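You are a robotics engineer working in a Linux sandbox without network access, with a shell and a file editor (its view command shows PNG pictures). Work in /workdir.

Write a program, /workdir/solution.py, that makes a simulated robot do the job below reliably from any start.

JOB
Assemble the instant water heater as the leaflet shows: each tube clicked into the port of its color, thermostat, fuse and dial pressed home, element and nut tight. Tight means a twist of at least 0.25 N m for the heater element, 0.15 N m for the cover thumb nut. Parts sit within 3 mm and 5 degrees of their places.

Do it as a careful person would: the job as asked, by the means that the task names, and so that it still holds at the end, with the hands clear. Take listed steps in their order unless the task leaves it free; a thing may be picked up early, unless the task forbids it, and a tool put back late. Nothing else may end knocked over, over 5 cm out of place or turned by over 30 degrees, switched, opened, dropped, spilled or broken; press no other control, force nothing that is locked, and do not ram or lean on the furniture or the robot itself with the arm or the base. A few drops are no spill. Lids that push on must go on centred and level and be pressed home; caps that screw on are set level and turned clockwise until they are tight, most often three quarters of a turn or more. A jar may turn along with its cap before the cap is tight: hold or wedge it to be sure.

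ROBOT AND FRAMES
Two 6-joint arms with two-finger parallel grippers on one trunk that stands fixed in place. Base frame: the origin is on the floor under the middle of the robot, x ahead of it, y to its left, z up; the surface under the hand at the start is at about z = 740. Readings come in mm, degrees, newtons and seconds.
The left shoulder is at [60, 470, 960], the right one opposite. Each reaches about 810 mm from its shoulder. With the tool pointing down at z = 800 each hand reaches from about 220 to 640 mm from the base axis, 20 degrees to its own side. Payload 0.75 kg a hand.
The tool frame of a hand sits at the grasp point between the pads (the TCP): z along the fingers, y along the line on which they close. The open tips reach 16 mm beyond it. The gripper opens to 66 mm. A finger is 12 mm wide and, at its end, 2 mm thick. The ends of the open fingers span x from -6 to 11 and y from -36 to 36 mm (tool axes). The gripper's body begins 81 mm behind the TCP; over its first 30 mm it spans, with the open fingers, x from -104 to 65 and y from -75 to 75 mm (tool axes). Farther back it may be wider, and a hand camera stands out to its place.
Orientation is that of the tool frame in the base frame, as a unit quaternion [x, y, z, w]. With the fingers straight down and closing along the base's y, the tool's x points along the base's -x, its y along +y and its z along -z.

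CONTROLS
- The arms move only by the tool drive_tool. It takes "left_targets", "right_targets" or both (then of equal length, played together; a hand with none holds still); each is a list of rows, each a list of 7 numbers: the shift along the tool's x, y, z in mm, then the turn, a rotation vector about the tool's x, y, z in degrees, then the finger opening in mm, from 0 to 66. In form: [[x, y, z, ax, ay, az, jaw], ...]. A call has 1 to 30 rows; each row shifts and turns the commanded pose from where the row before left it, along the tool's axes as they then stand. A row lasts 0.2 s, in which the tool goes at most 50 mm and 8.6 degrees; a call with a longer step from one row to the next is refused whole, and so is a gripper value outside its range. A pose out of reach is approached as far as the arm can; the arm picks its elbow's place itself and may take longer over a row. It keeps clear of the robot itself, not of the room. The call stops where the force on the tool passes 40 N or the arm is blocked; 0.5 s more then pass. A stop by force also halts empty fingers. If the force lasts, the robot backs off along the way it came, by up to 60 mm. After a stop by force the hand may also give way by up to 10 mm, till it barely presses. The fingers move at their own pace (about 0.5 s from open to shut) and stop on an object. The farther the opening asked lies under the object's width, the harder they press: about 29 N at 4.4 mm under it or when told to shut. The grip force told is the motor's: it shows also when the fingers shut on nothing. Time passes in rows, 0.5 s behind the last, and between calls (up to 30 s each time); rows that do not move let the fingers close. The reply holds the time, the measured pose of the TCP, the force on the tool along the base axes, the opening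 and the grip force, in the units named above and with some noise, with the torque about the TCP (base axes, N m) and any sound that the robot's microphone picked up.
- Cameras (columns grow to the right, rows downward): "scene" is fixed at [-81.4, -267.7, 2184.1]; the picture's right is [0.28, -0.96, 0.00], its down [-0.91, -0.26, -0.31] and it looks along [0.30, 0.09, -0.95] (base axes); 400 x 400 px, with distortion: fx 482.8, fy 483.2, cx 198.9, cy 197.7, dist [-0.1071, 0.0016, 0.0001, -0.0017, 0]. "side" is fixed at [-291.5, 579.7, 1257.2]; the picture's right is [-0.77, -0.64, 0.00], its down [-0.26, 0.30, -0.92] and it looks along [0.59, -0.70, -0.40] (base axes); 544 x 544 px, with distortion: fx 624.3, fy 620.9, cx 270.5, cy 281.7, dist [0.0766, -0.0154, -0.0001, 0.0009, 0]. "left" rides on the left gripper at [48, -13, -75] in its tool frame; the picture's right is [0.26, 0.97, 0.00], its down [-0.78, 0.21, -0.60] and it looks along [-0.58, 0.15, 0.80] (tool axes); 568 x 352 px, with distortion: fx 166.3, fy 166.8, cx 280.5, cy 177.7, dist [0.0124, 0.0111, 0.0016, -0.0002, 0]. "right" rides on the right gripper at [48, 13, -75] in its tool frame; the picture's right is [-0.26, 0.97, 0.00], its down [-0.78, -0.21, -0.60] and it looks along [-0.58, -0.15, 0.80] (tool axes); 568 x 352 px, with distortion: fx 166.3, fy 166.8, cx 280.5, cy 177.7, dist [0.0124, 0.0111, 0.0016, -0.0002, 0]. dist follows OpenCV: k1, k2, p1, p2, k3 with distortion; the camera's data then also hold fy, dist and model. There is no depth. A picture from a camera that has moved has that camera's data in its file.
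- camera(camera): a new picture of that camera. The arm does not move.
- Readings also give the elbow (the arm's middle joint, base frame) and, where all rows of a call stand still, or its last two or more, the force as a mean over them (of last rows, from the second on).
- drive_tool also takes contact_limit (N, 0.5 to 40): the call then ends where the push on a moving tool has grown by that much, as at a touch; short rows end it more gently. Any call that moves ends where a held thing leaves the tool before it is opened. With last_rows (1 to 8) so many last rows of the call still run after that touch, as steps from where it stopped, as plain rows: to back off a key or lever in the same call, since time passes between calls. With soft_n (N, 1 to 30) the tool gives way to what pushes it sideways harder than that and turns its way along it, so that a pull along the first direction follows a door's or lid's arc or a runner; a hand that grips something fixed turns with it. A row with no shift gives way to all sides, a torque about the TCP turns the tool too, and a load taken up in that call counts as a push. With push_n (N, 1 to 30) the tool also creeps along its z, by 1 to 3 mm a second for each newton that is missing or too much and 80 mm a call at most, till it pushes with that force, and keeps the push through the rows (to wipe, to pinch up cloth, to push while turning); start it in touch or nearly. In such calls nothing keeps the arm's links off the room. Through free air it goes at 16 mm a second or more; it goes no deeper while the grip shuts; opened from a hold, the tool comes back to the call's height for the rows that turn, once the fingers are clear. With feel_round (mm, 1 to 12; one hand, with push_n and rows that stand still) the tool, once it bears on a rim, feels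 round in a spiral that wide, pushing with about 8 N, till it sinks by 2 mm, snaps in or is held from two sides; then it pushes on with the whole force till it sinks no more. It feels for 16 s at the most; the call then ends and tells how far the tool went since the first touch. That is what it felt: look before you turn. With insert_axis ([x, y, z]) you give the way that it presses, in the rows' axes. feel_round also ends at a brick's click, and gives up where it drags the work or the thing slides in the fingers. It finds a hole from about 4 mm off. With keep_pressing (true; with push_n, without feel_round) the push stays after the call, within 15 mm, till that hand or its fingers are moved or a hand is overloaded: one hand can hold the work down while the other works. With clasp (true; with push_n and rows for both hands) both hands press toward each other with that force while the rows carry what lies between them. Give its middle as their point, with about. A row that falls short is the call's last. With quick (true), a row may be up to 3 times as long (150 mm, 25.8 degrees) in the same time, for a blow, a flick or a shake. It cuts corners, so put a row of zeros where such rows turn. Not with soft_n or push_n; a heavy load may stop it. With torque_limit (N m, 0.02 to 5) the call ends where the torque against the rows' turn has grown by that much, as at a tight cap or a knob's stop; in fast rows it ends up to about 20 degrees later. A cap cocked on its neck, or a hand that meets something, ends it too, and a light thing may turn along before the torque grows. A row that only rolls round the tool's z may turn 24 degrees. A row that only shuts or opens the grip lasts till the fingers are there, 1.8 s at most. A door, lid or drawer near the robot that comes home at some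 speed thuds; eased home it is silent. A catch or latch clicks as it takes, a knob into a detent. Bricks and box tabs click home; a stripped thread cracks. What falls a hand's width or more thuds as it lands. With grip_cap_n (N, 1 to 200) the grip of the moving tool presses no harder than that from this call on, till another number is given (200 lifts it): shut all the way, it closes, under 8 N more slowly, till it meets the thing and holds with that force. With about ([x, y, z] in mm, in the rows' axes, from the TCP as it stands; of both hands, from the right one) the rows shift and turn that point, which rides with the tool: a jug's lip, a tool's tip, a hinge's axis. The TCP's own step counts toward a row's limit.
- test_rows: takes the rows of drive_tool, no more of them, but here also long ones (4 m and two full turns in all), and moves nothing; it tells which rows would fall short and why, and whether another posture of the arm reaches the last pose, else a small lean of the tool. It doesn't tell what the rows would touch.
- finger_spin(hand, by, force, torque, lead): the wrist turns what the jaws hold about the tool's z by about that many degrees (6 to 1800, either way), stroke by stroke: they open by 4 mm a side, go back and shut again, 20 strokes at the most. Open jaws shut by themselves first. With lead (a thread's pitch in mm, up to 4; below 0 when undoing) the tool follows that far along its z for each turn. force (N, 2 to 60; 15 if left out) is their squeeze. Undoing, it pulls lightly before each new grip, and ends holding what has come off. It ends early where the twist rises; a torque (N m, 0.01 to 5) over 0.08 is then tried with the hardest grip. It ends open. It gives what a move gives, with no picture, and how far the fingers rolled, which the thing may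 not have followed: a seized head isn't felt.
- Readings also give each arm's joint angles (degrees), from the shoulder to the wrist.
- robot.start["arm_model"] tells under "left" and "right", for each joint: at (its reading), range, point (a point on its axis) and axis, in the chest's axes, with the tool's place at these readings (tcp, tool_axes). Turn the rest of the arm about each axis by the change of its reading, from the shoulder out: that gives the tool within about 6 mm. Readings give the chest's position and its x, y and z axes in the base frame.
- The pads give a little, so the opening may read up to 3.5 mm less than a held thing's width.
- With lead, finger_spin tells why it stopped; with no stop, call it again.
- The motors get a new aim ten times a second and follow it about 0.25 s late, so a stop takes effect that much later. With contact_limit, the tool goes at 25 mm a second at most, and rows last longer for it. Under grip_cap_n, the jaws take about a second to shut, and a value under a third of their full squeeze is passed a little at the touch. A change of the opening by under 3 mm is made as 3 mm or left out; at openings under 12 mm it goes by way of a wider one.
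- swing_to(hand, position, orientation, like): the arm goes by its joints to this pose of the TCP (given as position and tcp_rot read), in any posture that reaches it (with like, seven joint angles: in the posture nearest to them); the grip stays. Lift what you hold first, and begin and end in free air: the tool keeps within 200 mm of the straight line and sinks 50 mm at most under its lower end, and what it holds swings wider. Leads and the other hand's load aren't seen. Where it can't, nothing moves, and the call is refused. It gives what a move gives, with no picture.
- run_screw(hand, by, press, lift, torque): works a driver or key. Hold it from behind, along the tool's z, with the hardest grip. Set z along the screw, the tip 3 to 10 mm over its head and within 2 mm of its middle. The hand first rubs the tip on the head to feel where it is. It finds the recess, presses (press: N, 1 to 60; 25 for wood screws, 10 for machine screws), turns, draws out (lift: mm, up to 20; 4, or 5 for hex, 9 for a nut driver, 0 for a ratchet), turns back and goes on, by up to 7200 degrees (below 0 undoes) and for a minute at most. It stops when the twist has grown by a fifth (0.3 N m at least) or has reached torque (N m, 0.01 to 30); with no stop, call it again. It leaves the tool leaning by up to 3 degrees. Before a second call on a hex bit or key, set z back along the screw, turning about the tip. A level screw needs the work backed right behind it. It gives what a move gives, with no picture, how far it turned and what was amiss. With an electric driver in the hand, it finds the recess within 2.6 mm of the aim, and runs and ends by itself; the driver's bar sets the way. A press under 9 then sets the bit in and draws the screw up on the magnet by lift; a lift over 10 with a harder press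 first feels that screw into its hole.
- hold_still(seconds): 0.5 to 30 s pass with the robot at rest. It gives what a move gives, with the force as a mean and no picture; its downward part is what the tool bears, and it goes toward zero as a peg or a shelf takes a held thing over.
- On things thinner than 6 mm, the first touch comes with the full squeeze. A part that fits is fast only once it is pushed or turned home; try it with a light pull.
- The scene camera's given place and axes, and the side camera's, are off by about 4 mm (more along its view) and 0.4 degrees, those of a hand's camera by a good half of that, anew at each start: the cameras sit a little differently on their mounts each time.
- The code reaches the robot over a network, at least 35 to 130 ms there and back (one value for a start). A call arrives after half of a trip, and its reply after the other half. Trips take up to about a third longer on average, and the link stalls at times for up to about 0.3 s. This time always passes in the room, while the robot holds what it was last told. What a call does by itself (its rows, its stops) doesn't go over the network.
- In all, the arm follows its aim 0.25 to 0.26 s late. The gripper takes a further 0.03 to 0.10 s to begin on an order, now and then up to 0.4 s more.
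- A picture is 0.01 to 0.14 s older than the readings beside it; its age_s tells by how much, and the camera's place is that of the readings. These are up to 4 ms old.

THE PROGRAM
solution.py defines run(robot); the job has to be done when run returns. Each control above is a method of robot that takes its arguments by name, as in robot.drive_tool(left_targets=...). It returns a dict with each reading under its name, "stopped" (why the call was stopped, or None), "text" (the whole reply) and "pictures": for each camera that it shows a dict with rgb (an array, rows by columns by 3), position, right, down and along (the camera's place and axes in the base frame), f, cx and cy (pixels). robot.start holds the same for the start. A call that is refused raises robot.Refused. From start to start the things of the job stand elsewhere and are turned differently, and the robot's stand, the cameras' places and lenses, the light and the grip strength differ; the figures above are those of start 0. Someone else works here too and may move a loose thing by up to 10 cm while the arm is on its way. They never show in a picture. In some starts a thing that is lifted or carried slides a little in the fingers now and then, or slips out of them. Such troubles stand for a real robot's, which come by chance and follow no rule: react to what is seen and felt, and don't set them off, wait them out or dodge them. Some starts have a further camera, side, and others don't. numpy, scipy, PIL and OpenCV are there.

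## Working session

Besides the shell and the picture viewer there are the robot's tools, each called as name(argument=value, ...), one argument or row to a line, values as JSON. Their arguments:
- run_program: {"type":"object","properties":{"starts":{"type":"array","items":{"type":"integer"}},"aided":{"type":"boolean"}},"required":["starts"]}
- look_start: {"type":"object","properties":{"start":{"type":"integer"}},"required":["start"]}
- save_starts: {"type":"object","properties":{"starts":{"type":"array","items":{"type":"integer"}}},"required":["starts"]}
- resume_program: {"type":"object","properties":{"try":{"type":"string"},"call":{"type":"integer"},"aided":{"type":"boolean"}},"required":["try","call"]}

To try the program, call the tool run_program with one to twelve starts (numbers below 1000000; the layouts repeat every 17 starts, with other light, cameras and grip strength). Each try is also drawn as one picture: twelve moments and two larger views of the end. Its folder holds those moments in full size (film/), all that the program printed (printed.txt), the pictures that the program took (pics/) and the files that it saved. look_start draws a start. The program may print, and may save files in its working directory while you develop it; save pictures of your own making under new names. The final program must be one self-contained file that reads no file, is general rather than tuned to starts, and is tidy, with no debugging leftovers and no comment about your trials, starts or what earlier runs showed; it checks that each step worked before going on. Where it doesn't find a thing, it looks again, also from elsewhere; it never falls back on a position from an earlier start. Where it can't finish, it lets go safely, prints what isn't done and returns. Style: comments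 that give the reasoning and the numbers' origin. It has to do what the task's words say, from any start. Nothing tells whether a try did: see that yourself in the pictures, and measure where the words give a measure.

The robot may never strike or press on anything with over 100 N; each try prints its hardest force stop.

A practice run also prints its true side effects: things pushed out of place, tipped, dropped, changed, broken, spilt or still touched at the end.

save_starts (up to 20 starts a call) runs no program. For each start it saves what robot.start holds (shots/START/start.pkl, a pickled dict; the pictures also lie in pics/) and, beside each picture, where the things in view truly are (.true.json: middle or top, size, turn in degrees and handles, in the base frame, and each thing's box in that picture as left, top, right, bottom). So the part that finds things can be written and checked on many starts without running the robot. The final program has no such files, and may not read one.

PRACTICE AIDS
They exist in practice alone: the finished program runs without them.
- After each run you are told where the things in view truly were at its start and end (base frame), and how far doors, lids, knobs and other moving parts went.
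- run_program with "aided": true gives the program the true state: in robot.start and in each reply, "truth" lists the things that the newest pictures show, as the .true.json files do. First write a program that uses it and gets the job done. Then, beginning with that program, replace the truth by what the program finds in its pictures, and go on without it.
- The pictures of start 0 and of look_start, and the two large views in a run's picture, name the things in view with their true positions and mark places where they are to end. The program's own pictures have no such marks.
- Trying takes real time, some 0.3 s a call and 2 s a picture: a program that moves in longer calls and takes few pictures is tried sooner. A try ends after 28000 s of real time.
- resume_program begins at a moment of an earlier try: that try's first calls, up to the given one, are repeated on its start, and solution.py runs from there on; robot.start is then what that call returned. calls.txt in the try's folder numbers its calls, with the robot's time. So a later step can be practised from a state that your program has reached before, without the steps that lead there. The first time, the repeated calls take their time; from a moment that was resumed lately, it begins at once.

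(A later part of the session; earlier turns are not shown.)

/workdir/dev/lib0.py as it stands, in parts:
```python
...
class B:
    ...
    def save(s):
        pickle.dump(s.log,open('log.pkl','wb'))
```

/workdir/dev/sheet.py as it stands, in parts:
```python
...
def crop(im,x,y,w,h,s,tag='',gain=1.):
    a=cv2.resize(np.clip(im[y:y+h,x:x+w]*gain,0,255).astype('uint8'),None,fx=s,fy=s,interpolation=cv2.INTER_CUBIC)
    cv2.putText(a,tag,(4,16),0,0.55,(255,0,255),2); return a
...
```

View /workdir/runs/047_start84/film.png

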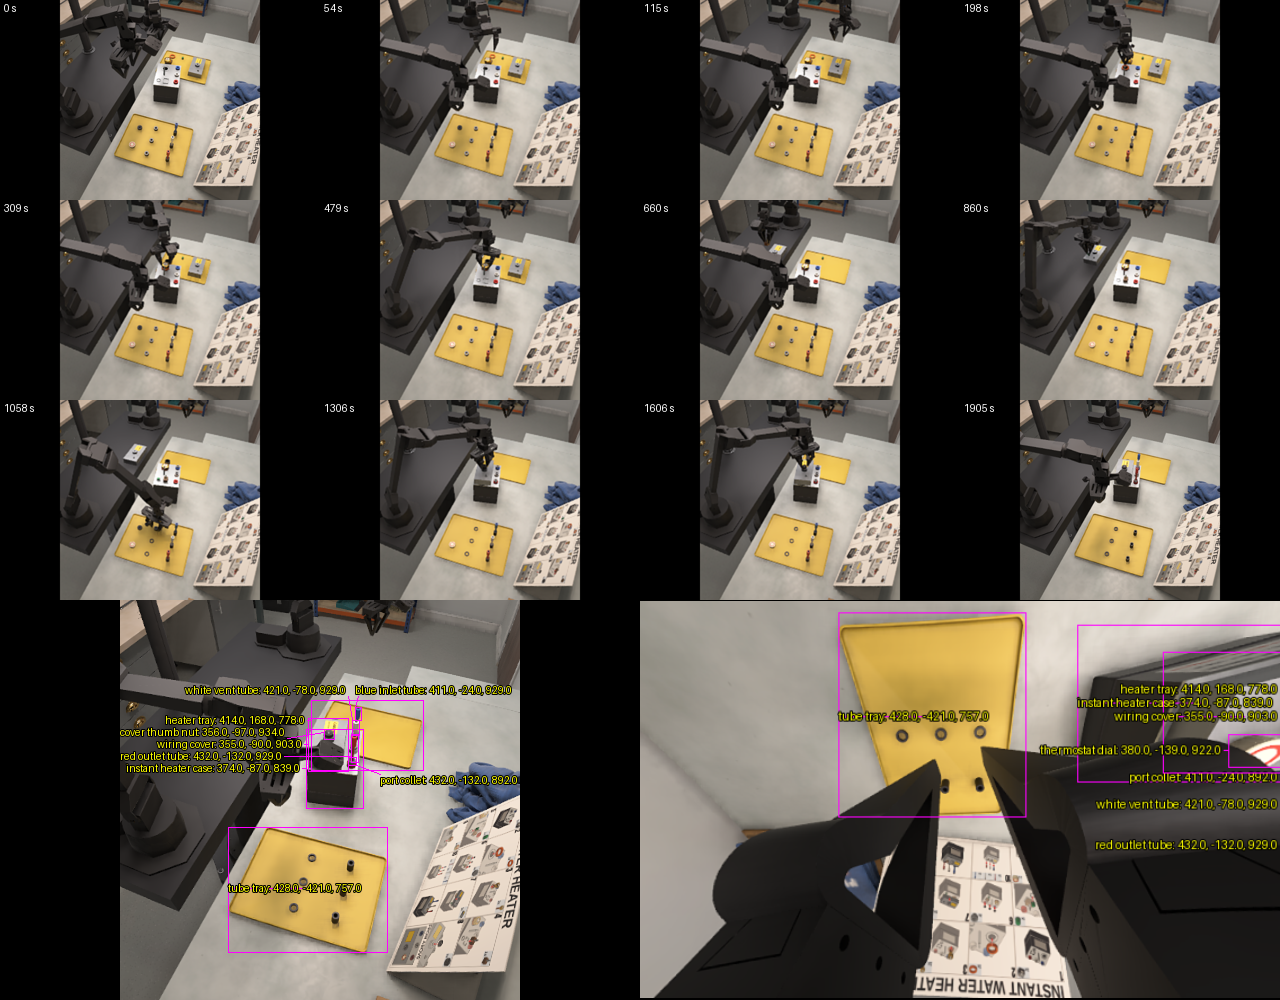

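```bash
cd /workdir; python3 -c "
from PIL import Image, ImageDraw
for n,g in enumerate([(70,74,75,76),(77,78,80,86),(88,89,90)]):
    im=Image.new('RGB',(1280,400*len(g)))
    for i,s in enumerate(g):
        c=Image.open(f'runs/047_start{s}/film.png').convert('RGB').crop((0,600,1280,1000))
        ImageDraw.Draw(c).text((10,10),f'start {s}',fill='white')
        im.paste(c,(0,400*i))
    im.save(f'v/end047_{n}.png')
"
```

```text
(no output)
```

View /workdir/v/end047_0.png

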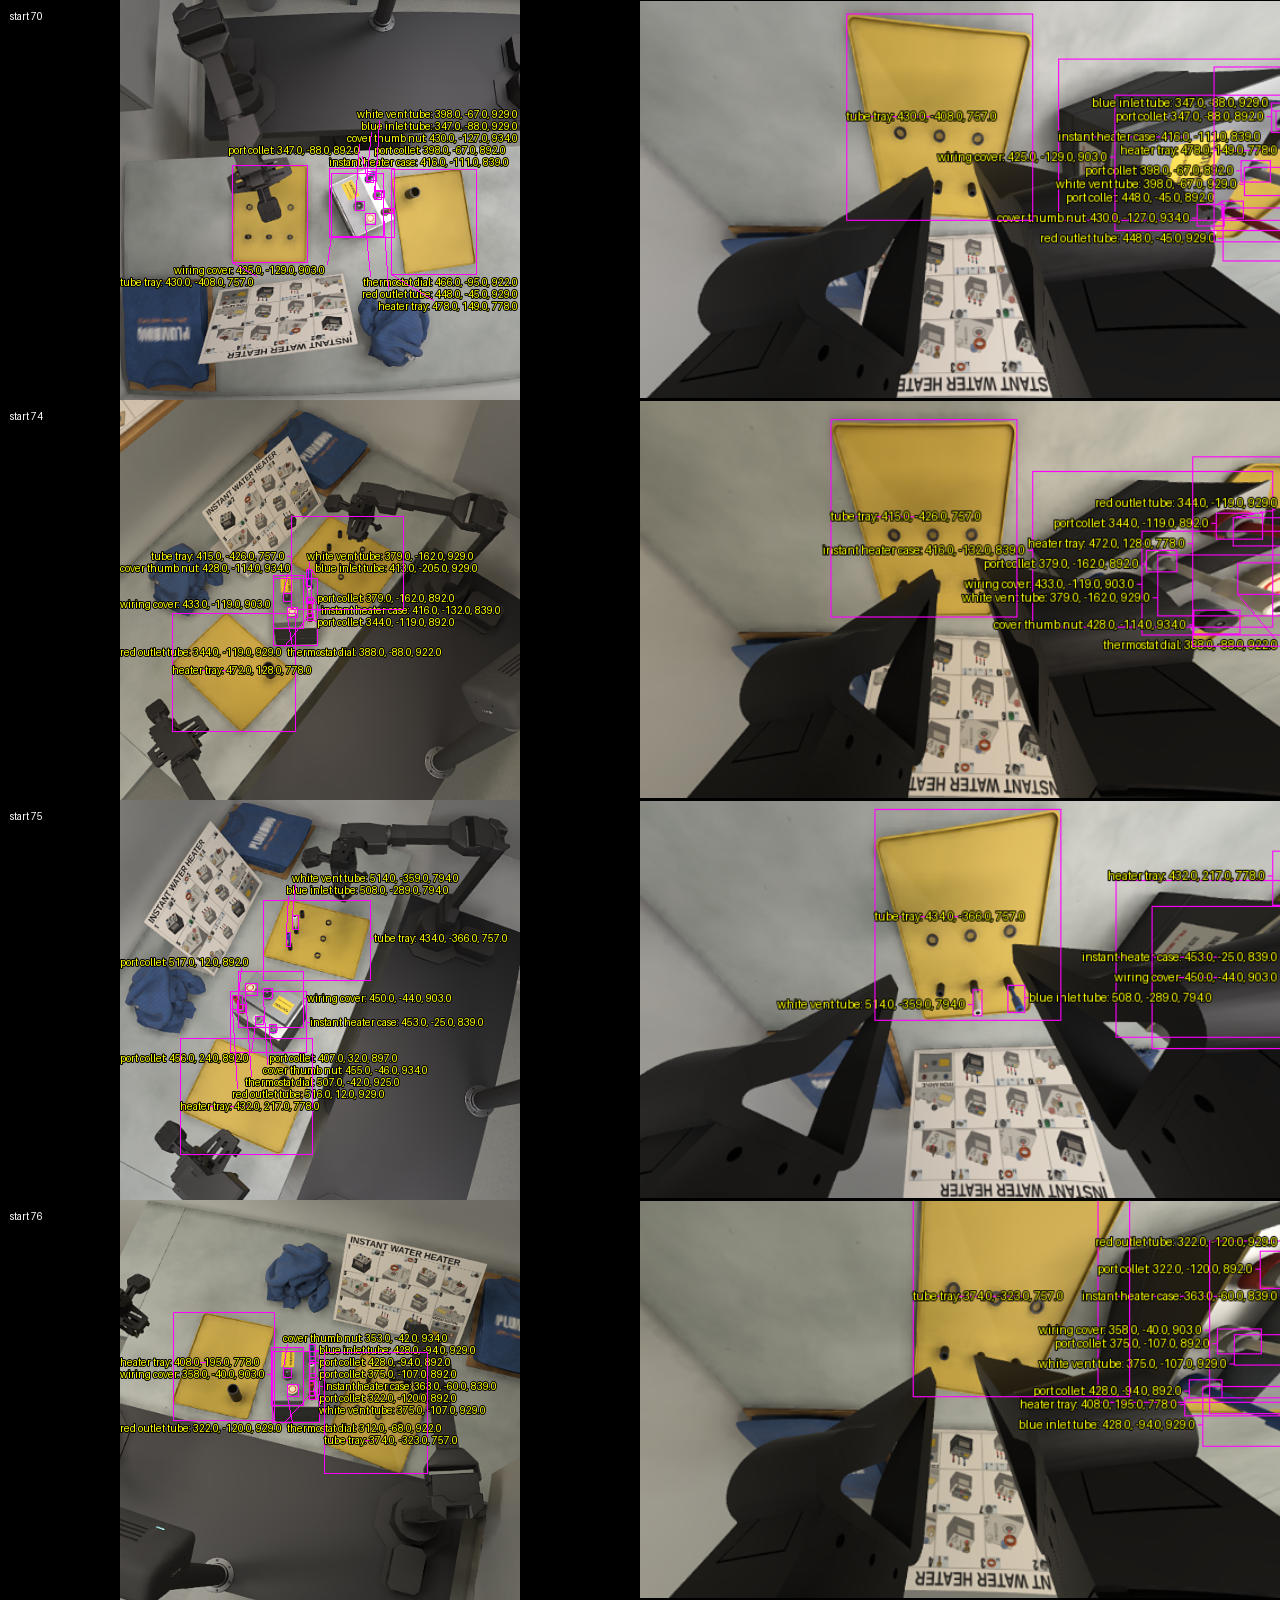

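View /workdir/v/end047_1.png

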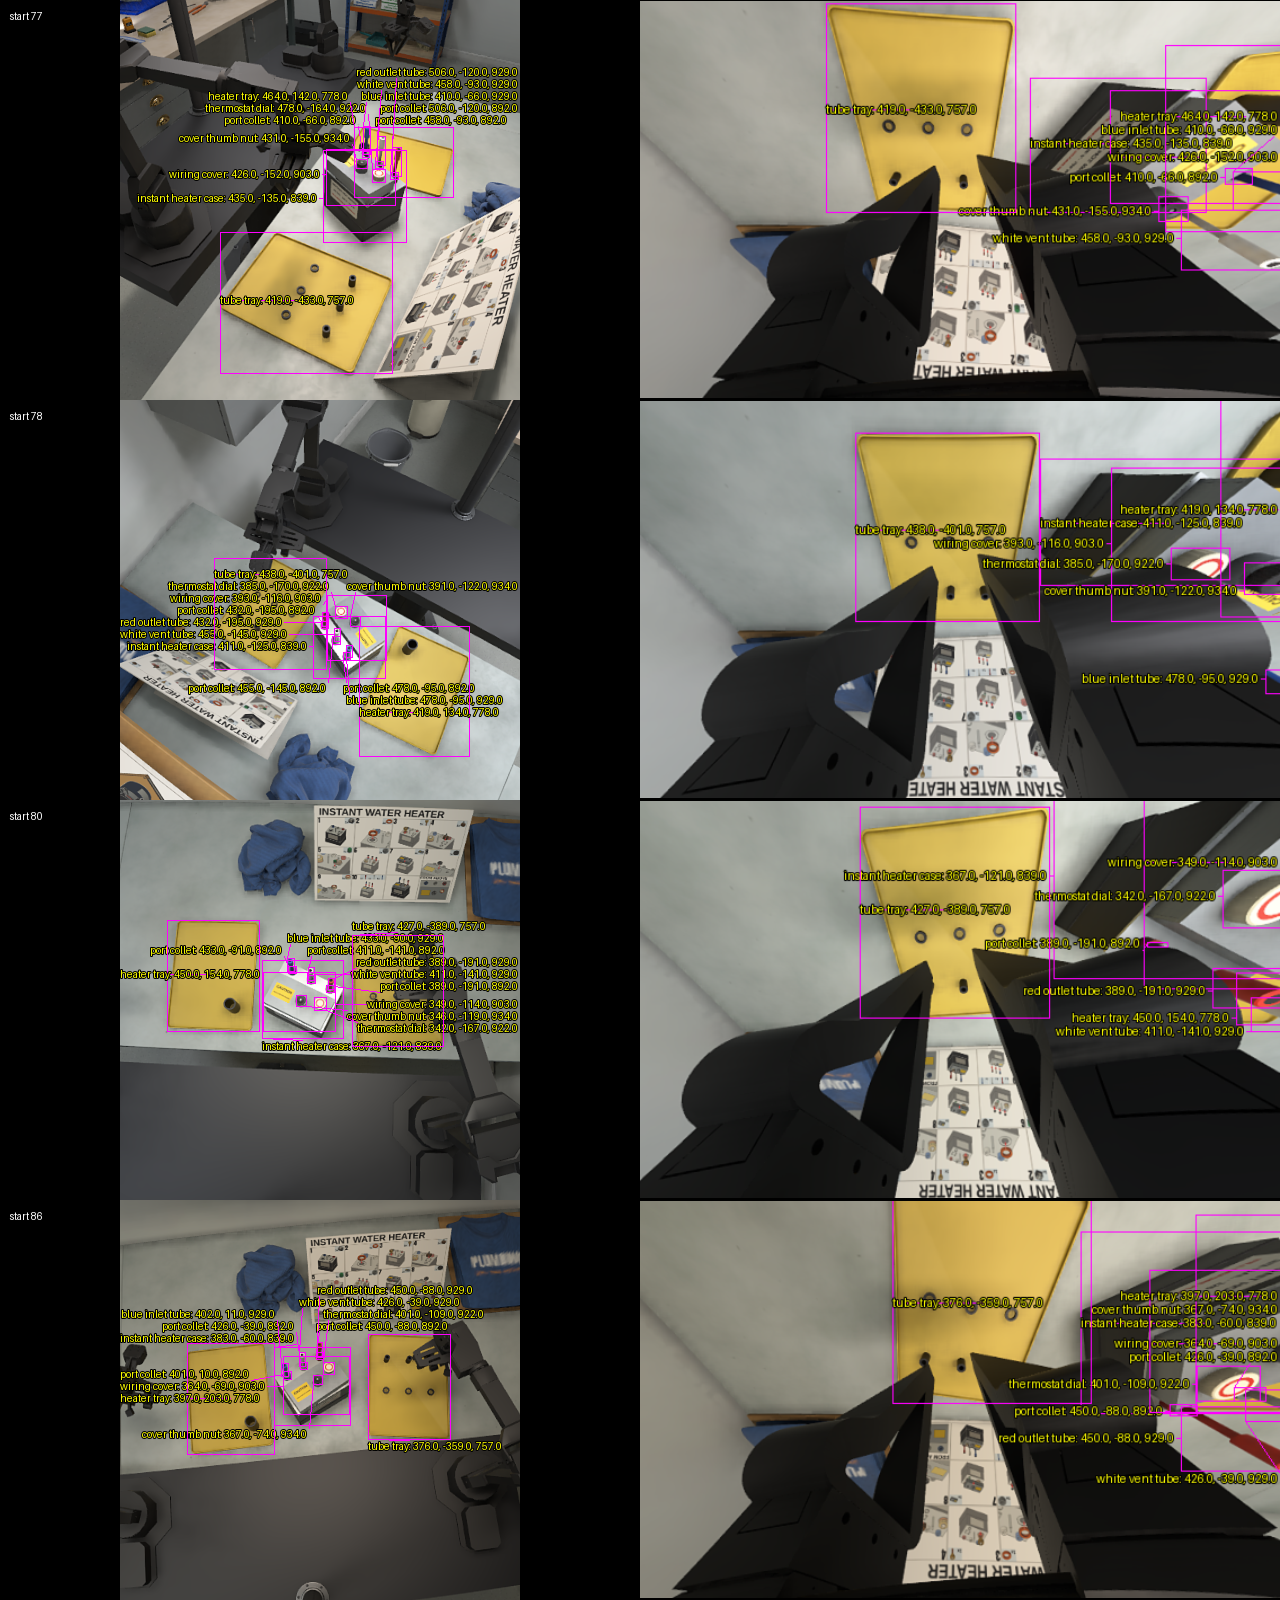

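View /workdir/v/end047_2.png

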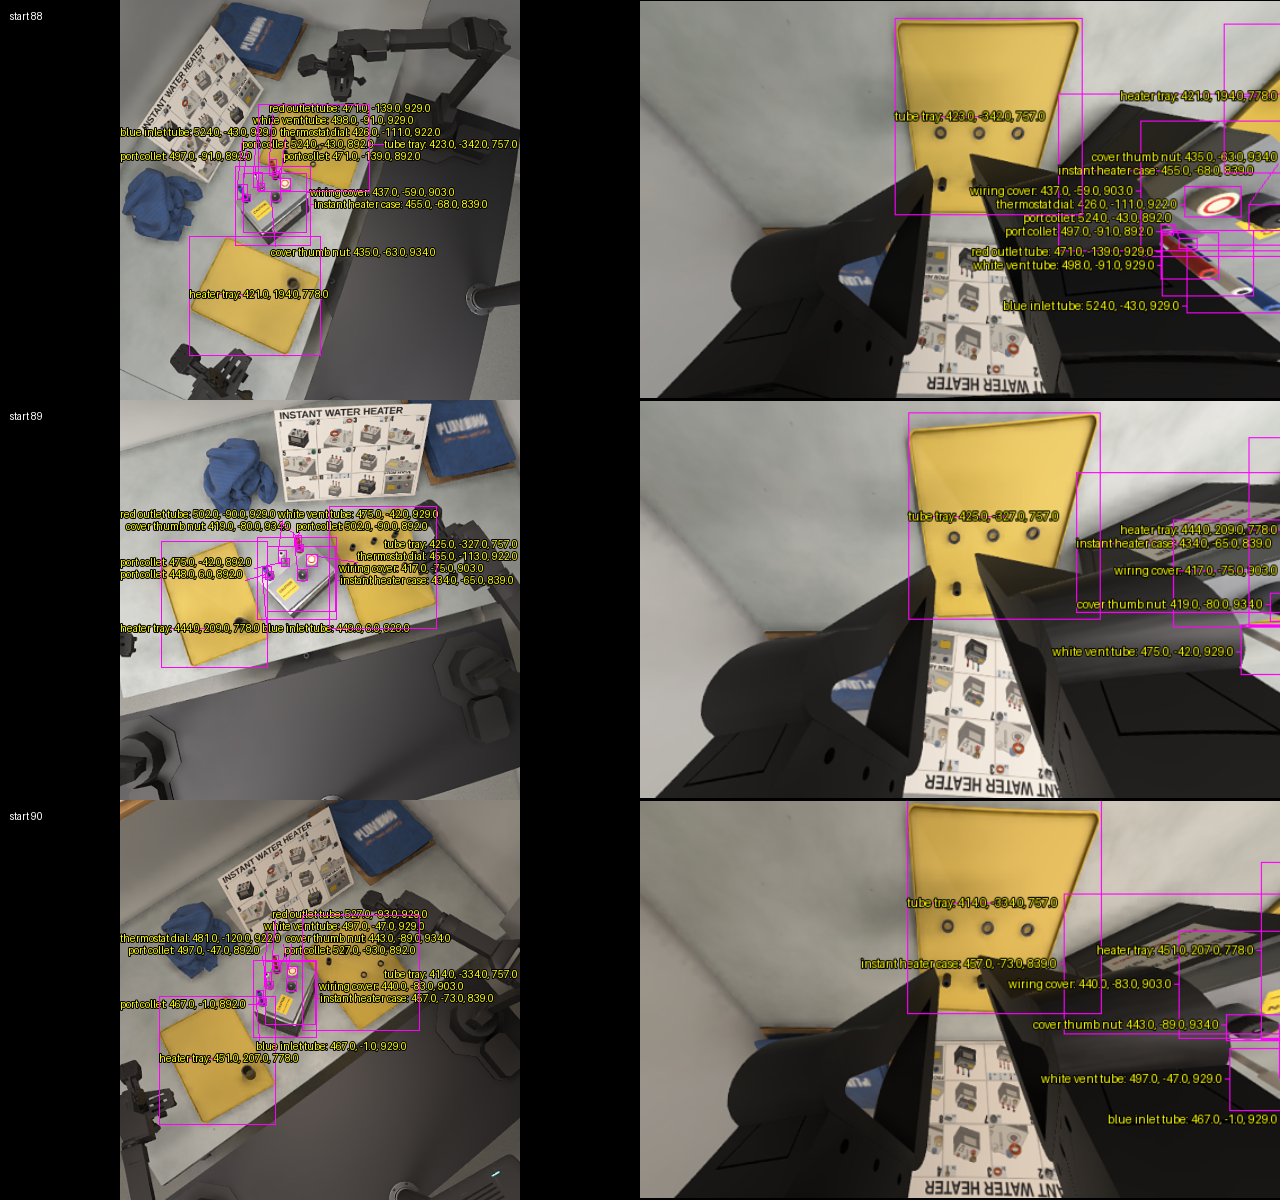

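```bash
cd /workdir; python3 - <<'E'
import numpy as np
# case xy; cover, nut, dial, blue, white, red (true positions as labelled in the end views); the case's turn is fitted
D={70:[(416,-111),(425,-129,903),(430,-127,934),(466,-95,922),(347,-88,929),(398,-67,929),(448,-45,929)],
74:[(416,-132),(433,-119,903),(428,-114,934),(388,-88,922),(413,-205,929),(379,-162,929),(344,-119,929)],
76:[(363,-60),(358,-40,903),(353,-42,934),(312,-68,922),(428,-94,929),(375,-107,929),(322,-120,929)],
77:[(435,-135),(426,-152,903),(431,-155,934),(478,-164,922),(410,-66,929),(458,-93,929),(506,-120,929)],
78:[(411,-125),(393,-116,903),(391,-122,934),(385,-170,922),(478,-95,929),(455,-145,929),(432,-195,929)],
80:[(367,-121),(349,-114,903),(346,-119,934),(342,-167,922),(433,-90,929),(411,-141,929),(389,-191,929)],
84:[(374,-87),(355,-90,903),(356,-97,934),(380,-139,922),(411,-24,929),(421,-78,929),(432,-132,929)],
86:[(383,-60),(364,-69,903),(367,-74,934),(401,-109,922),(402,11,929),(426,-39,929),(450,-88,929)],
88:[(455,-68),(437,-59,903),(435,-63,934),(426,-111,922),(524,-43,929),(498,-91,929),(471,-139,929)],
89:[(434,-65),(417,-75,903),(419,-80,934),(455,-113,922),(449,6,929),(475,-42,929),(502,-90,929)],
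90:[(457,-73),(440,-83,903),(443,-89,934),(481,-120,922),(467,-1,929),(497,-47,929),(527,-93,929)]}
N=np.array([(0,-20,903),(6,-20,934),(52,-5,922),(-55,48,929),(0,48,929),(55,48,929)],float)
n=N[:,0]+1j*N[:,1]
for k,v in D.items():
    P=np.array(v[1:],float);p=P[:,0]-v[0][0]+1j*(P[:,1]-v[0][1])
    r=np.sum(p*n.conj());r/=abs(r)
    e=np.hypot(abs(p/r-n),P[:,2]-N[:,2]);print(k,e.round(1),'worst',e.max().round(1))
E
cmp solution.py old/solution_047.py && echo final
```

```text
70 [1.3 0.7 0.4 0.5 0.8 0.4] worst 1.3
74 [1.5 0.8 0.6 0.2 0.5 0.2] worst 1.5
76 [0.6 0.7 0.7 0.8 0.5 0.7] worst 0.8
77 [0.8 0.6 0.5 0.4 0.2 0.6] worst 0.8
78 [0.7 0.7 0.3 0.4 0.4 0.3] worst 0.7
80 [1.1 0.6 0.5 0.2 0.8 0.4] worst 1.1
84 [1.  0.5 0.9 0.5 0.2 0.4] worst 1.0
86 [1.1 0.7 0.3 0.5 0.1 0.5] worst 1.1
88 [0.7 0.8 0.4 0.6 0.9 0.3] worst 0.9
89 [0.6 0.4 0.2 0.5 1.  0.7] worst 1.0
90 [0.9 0.5 0.6 0.5 0.3 0.2] worst 0.9
final
```

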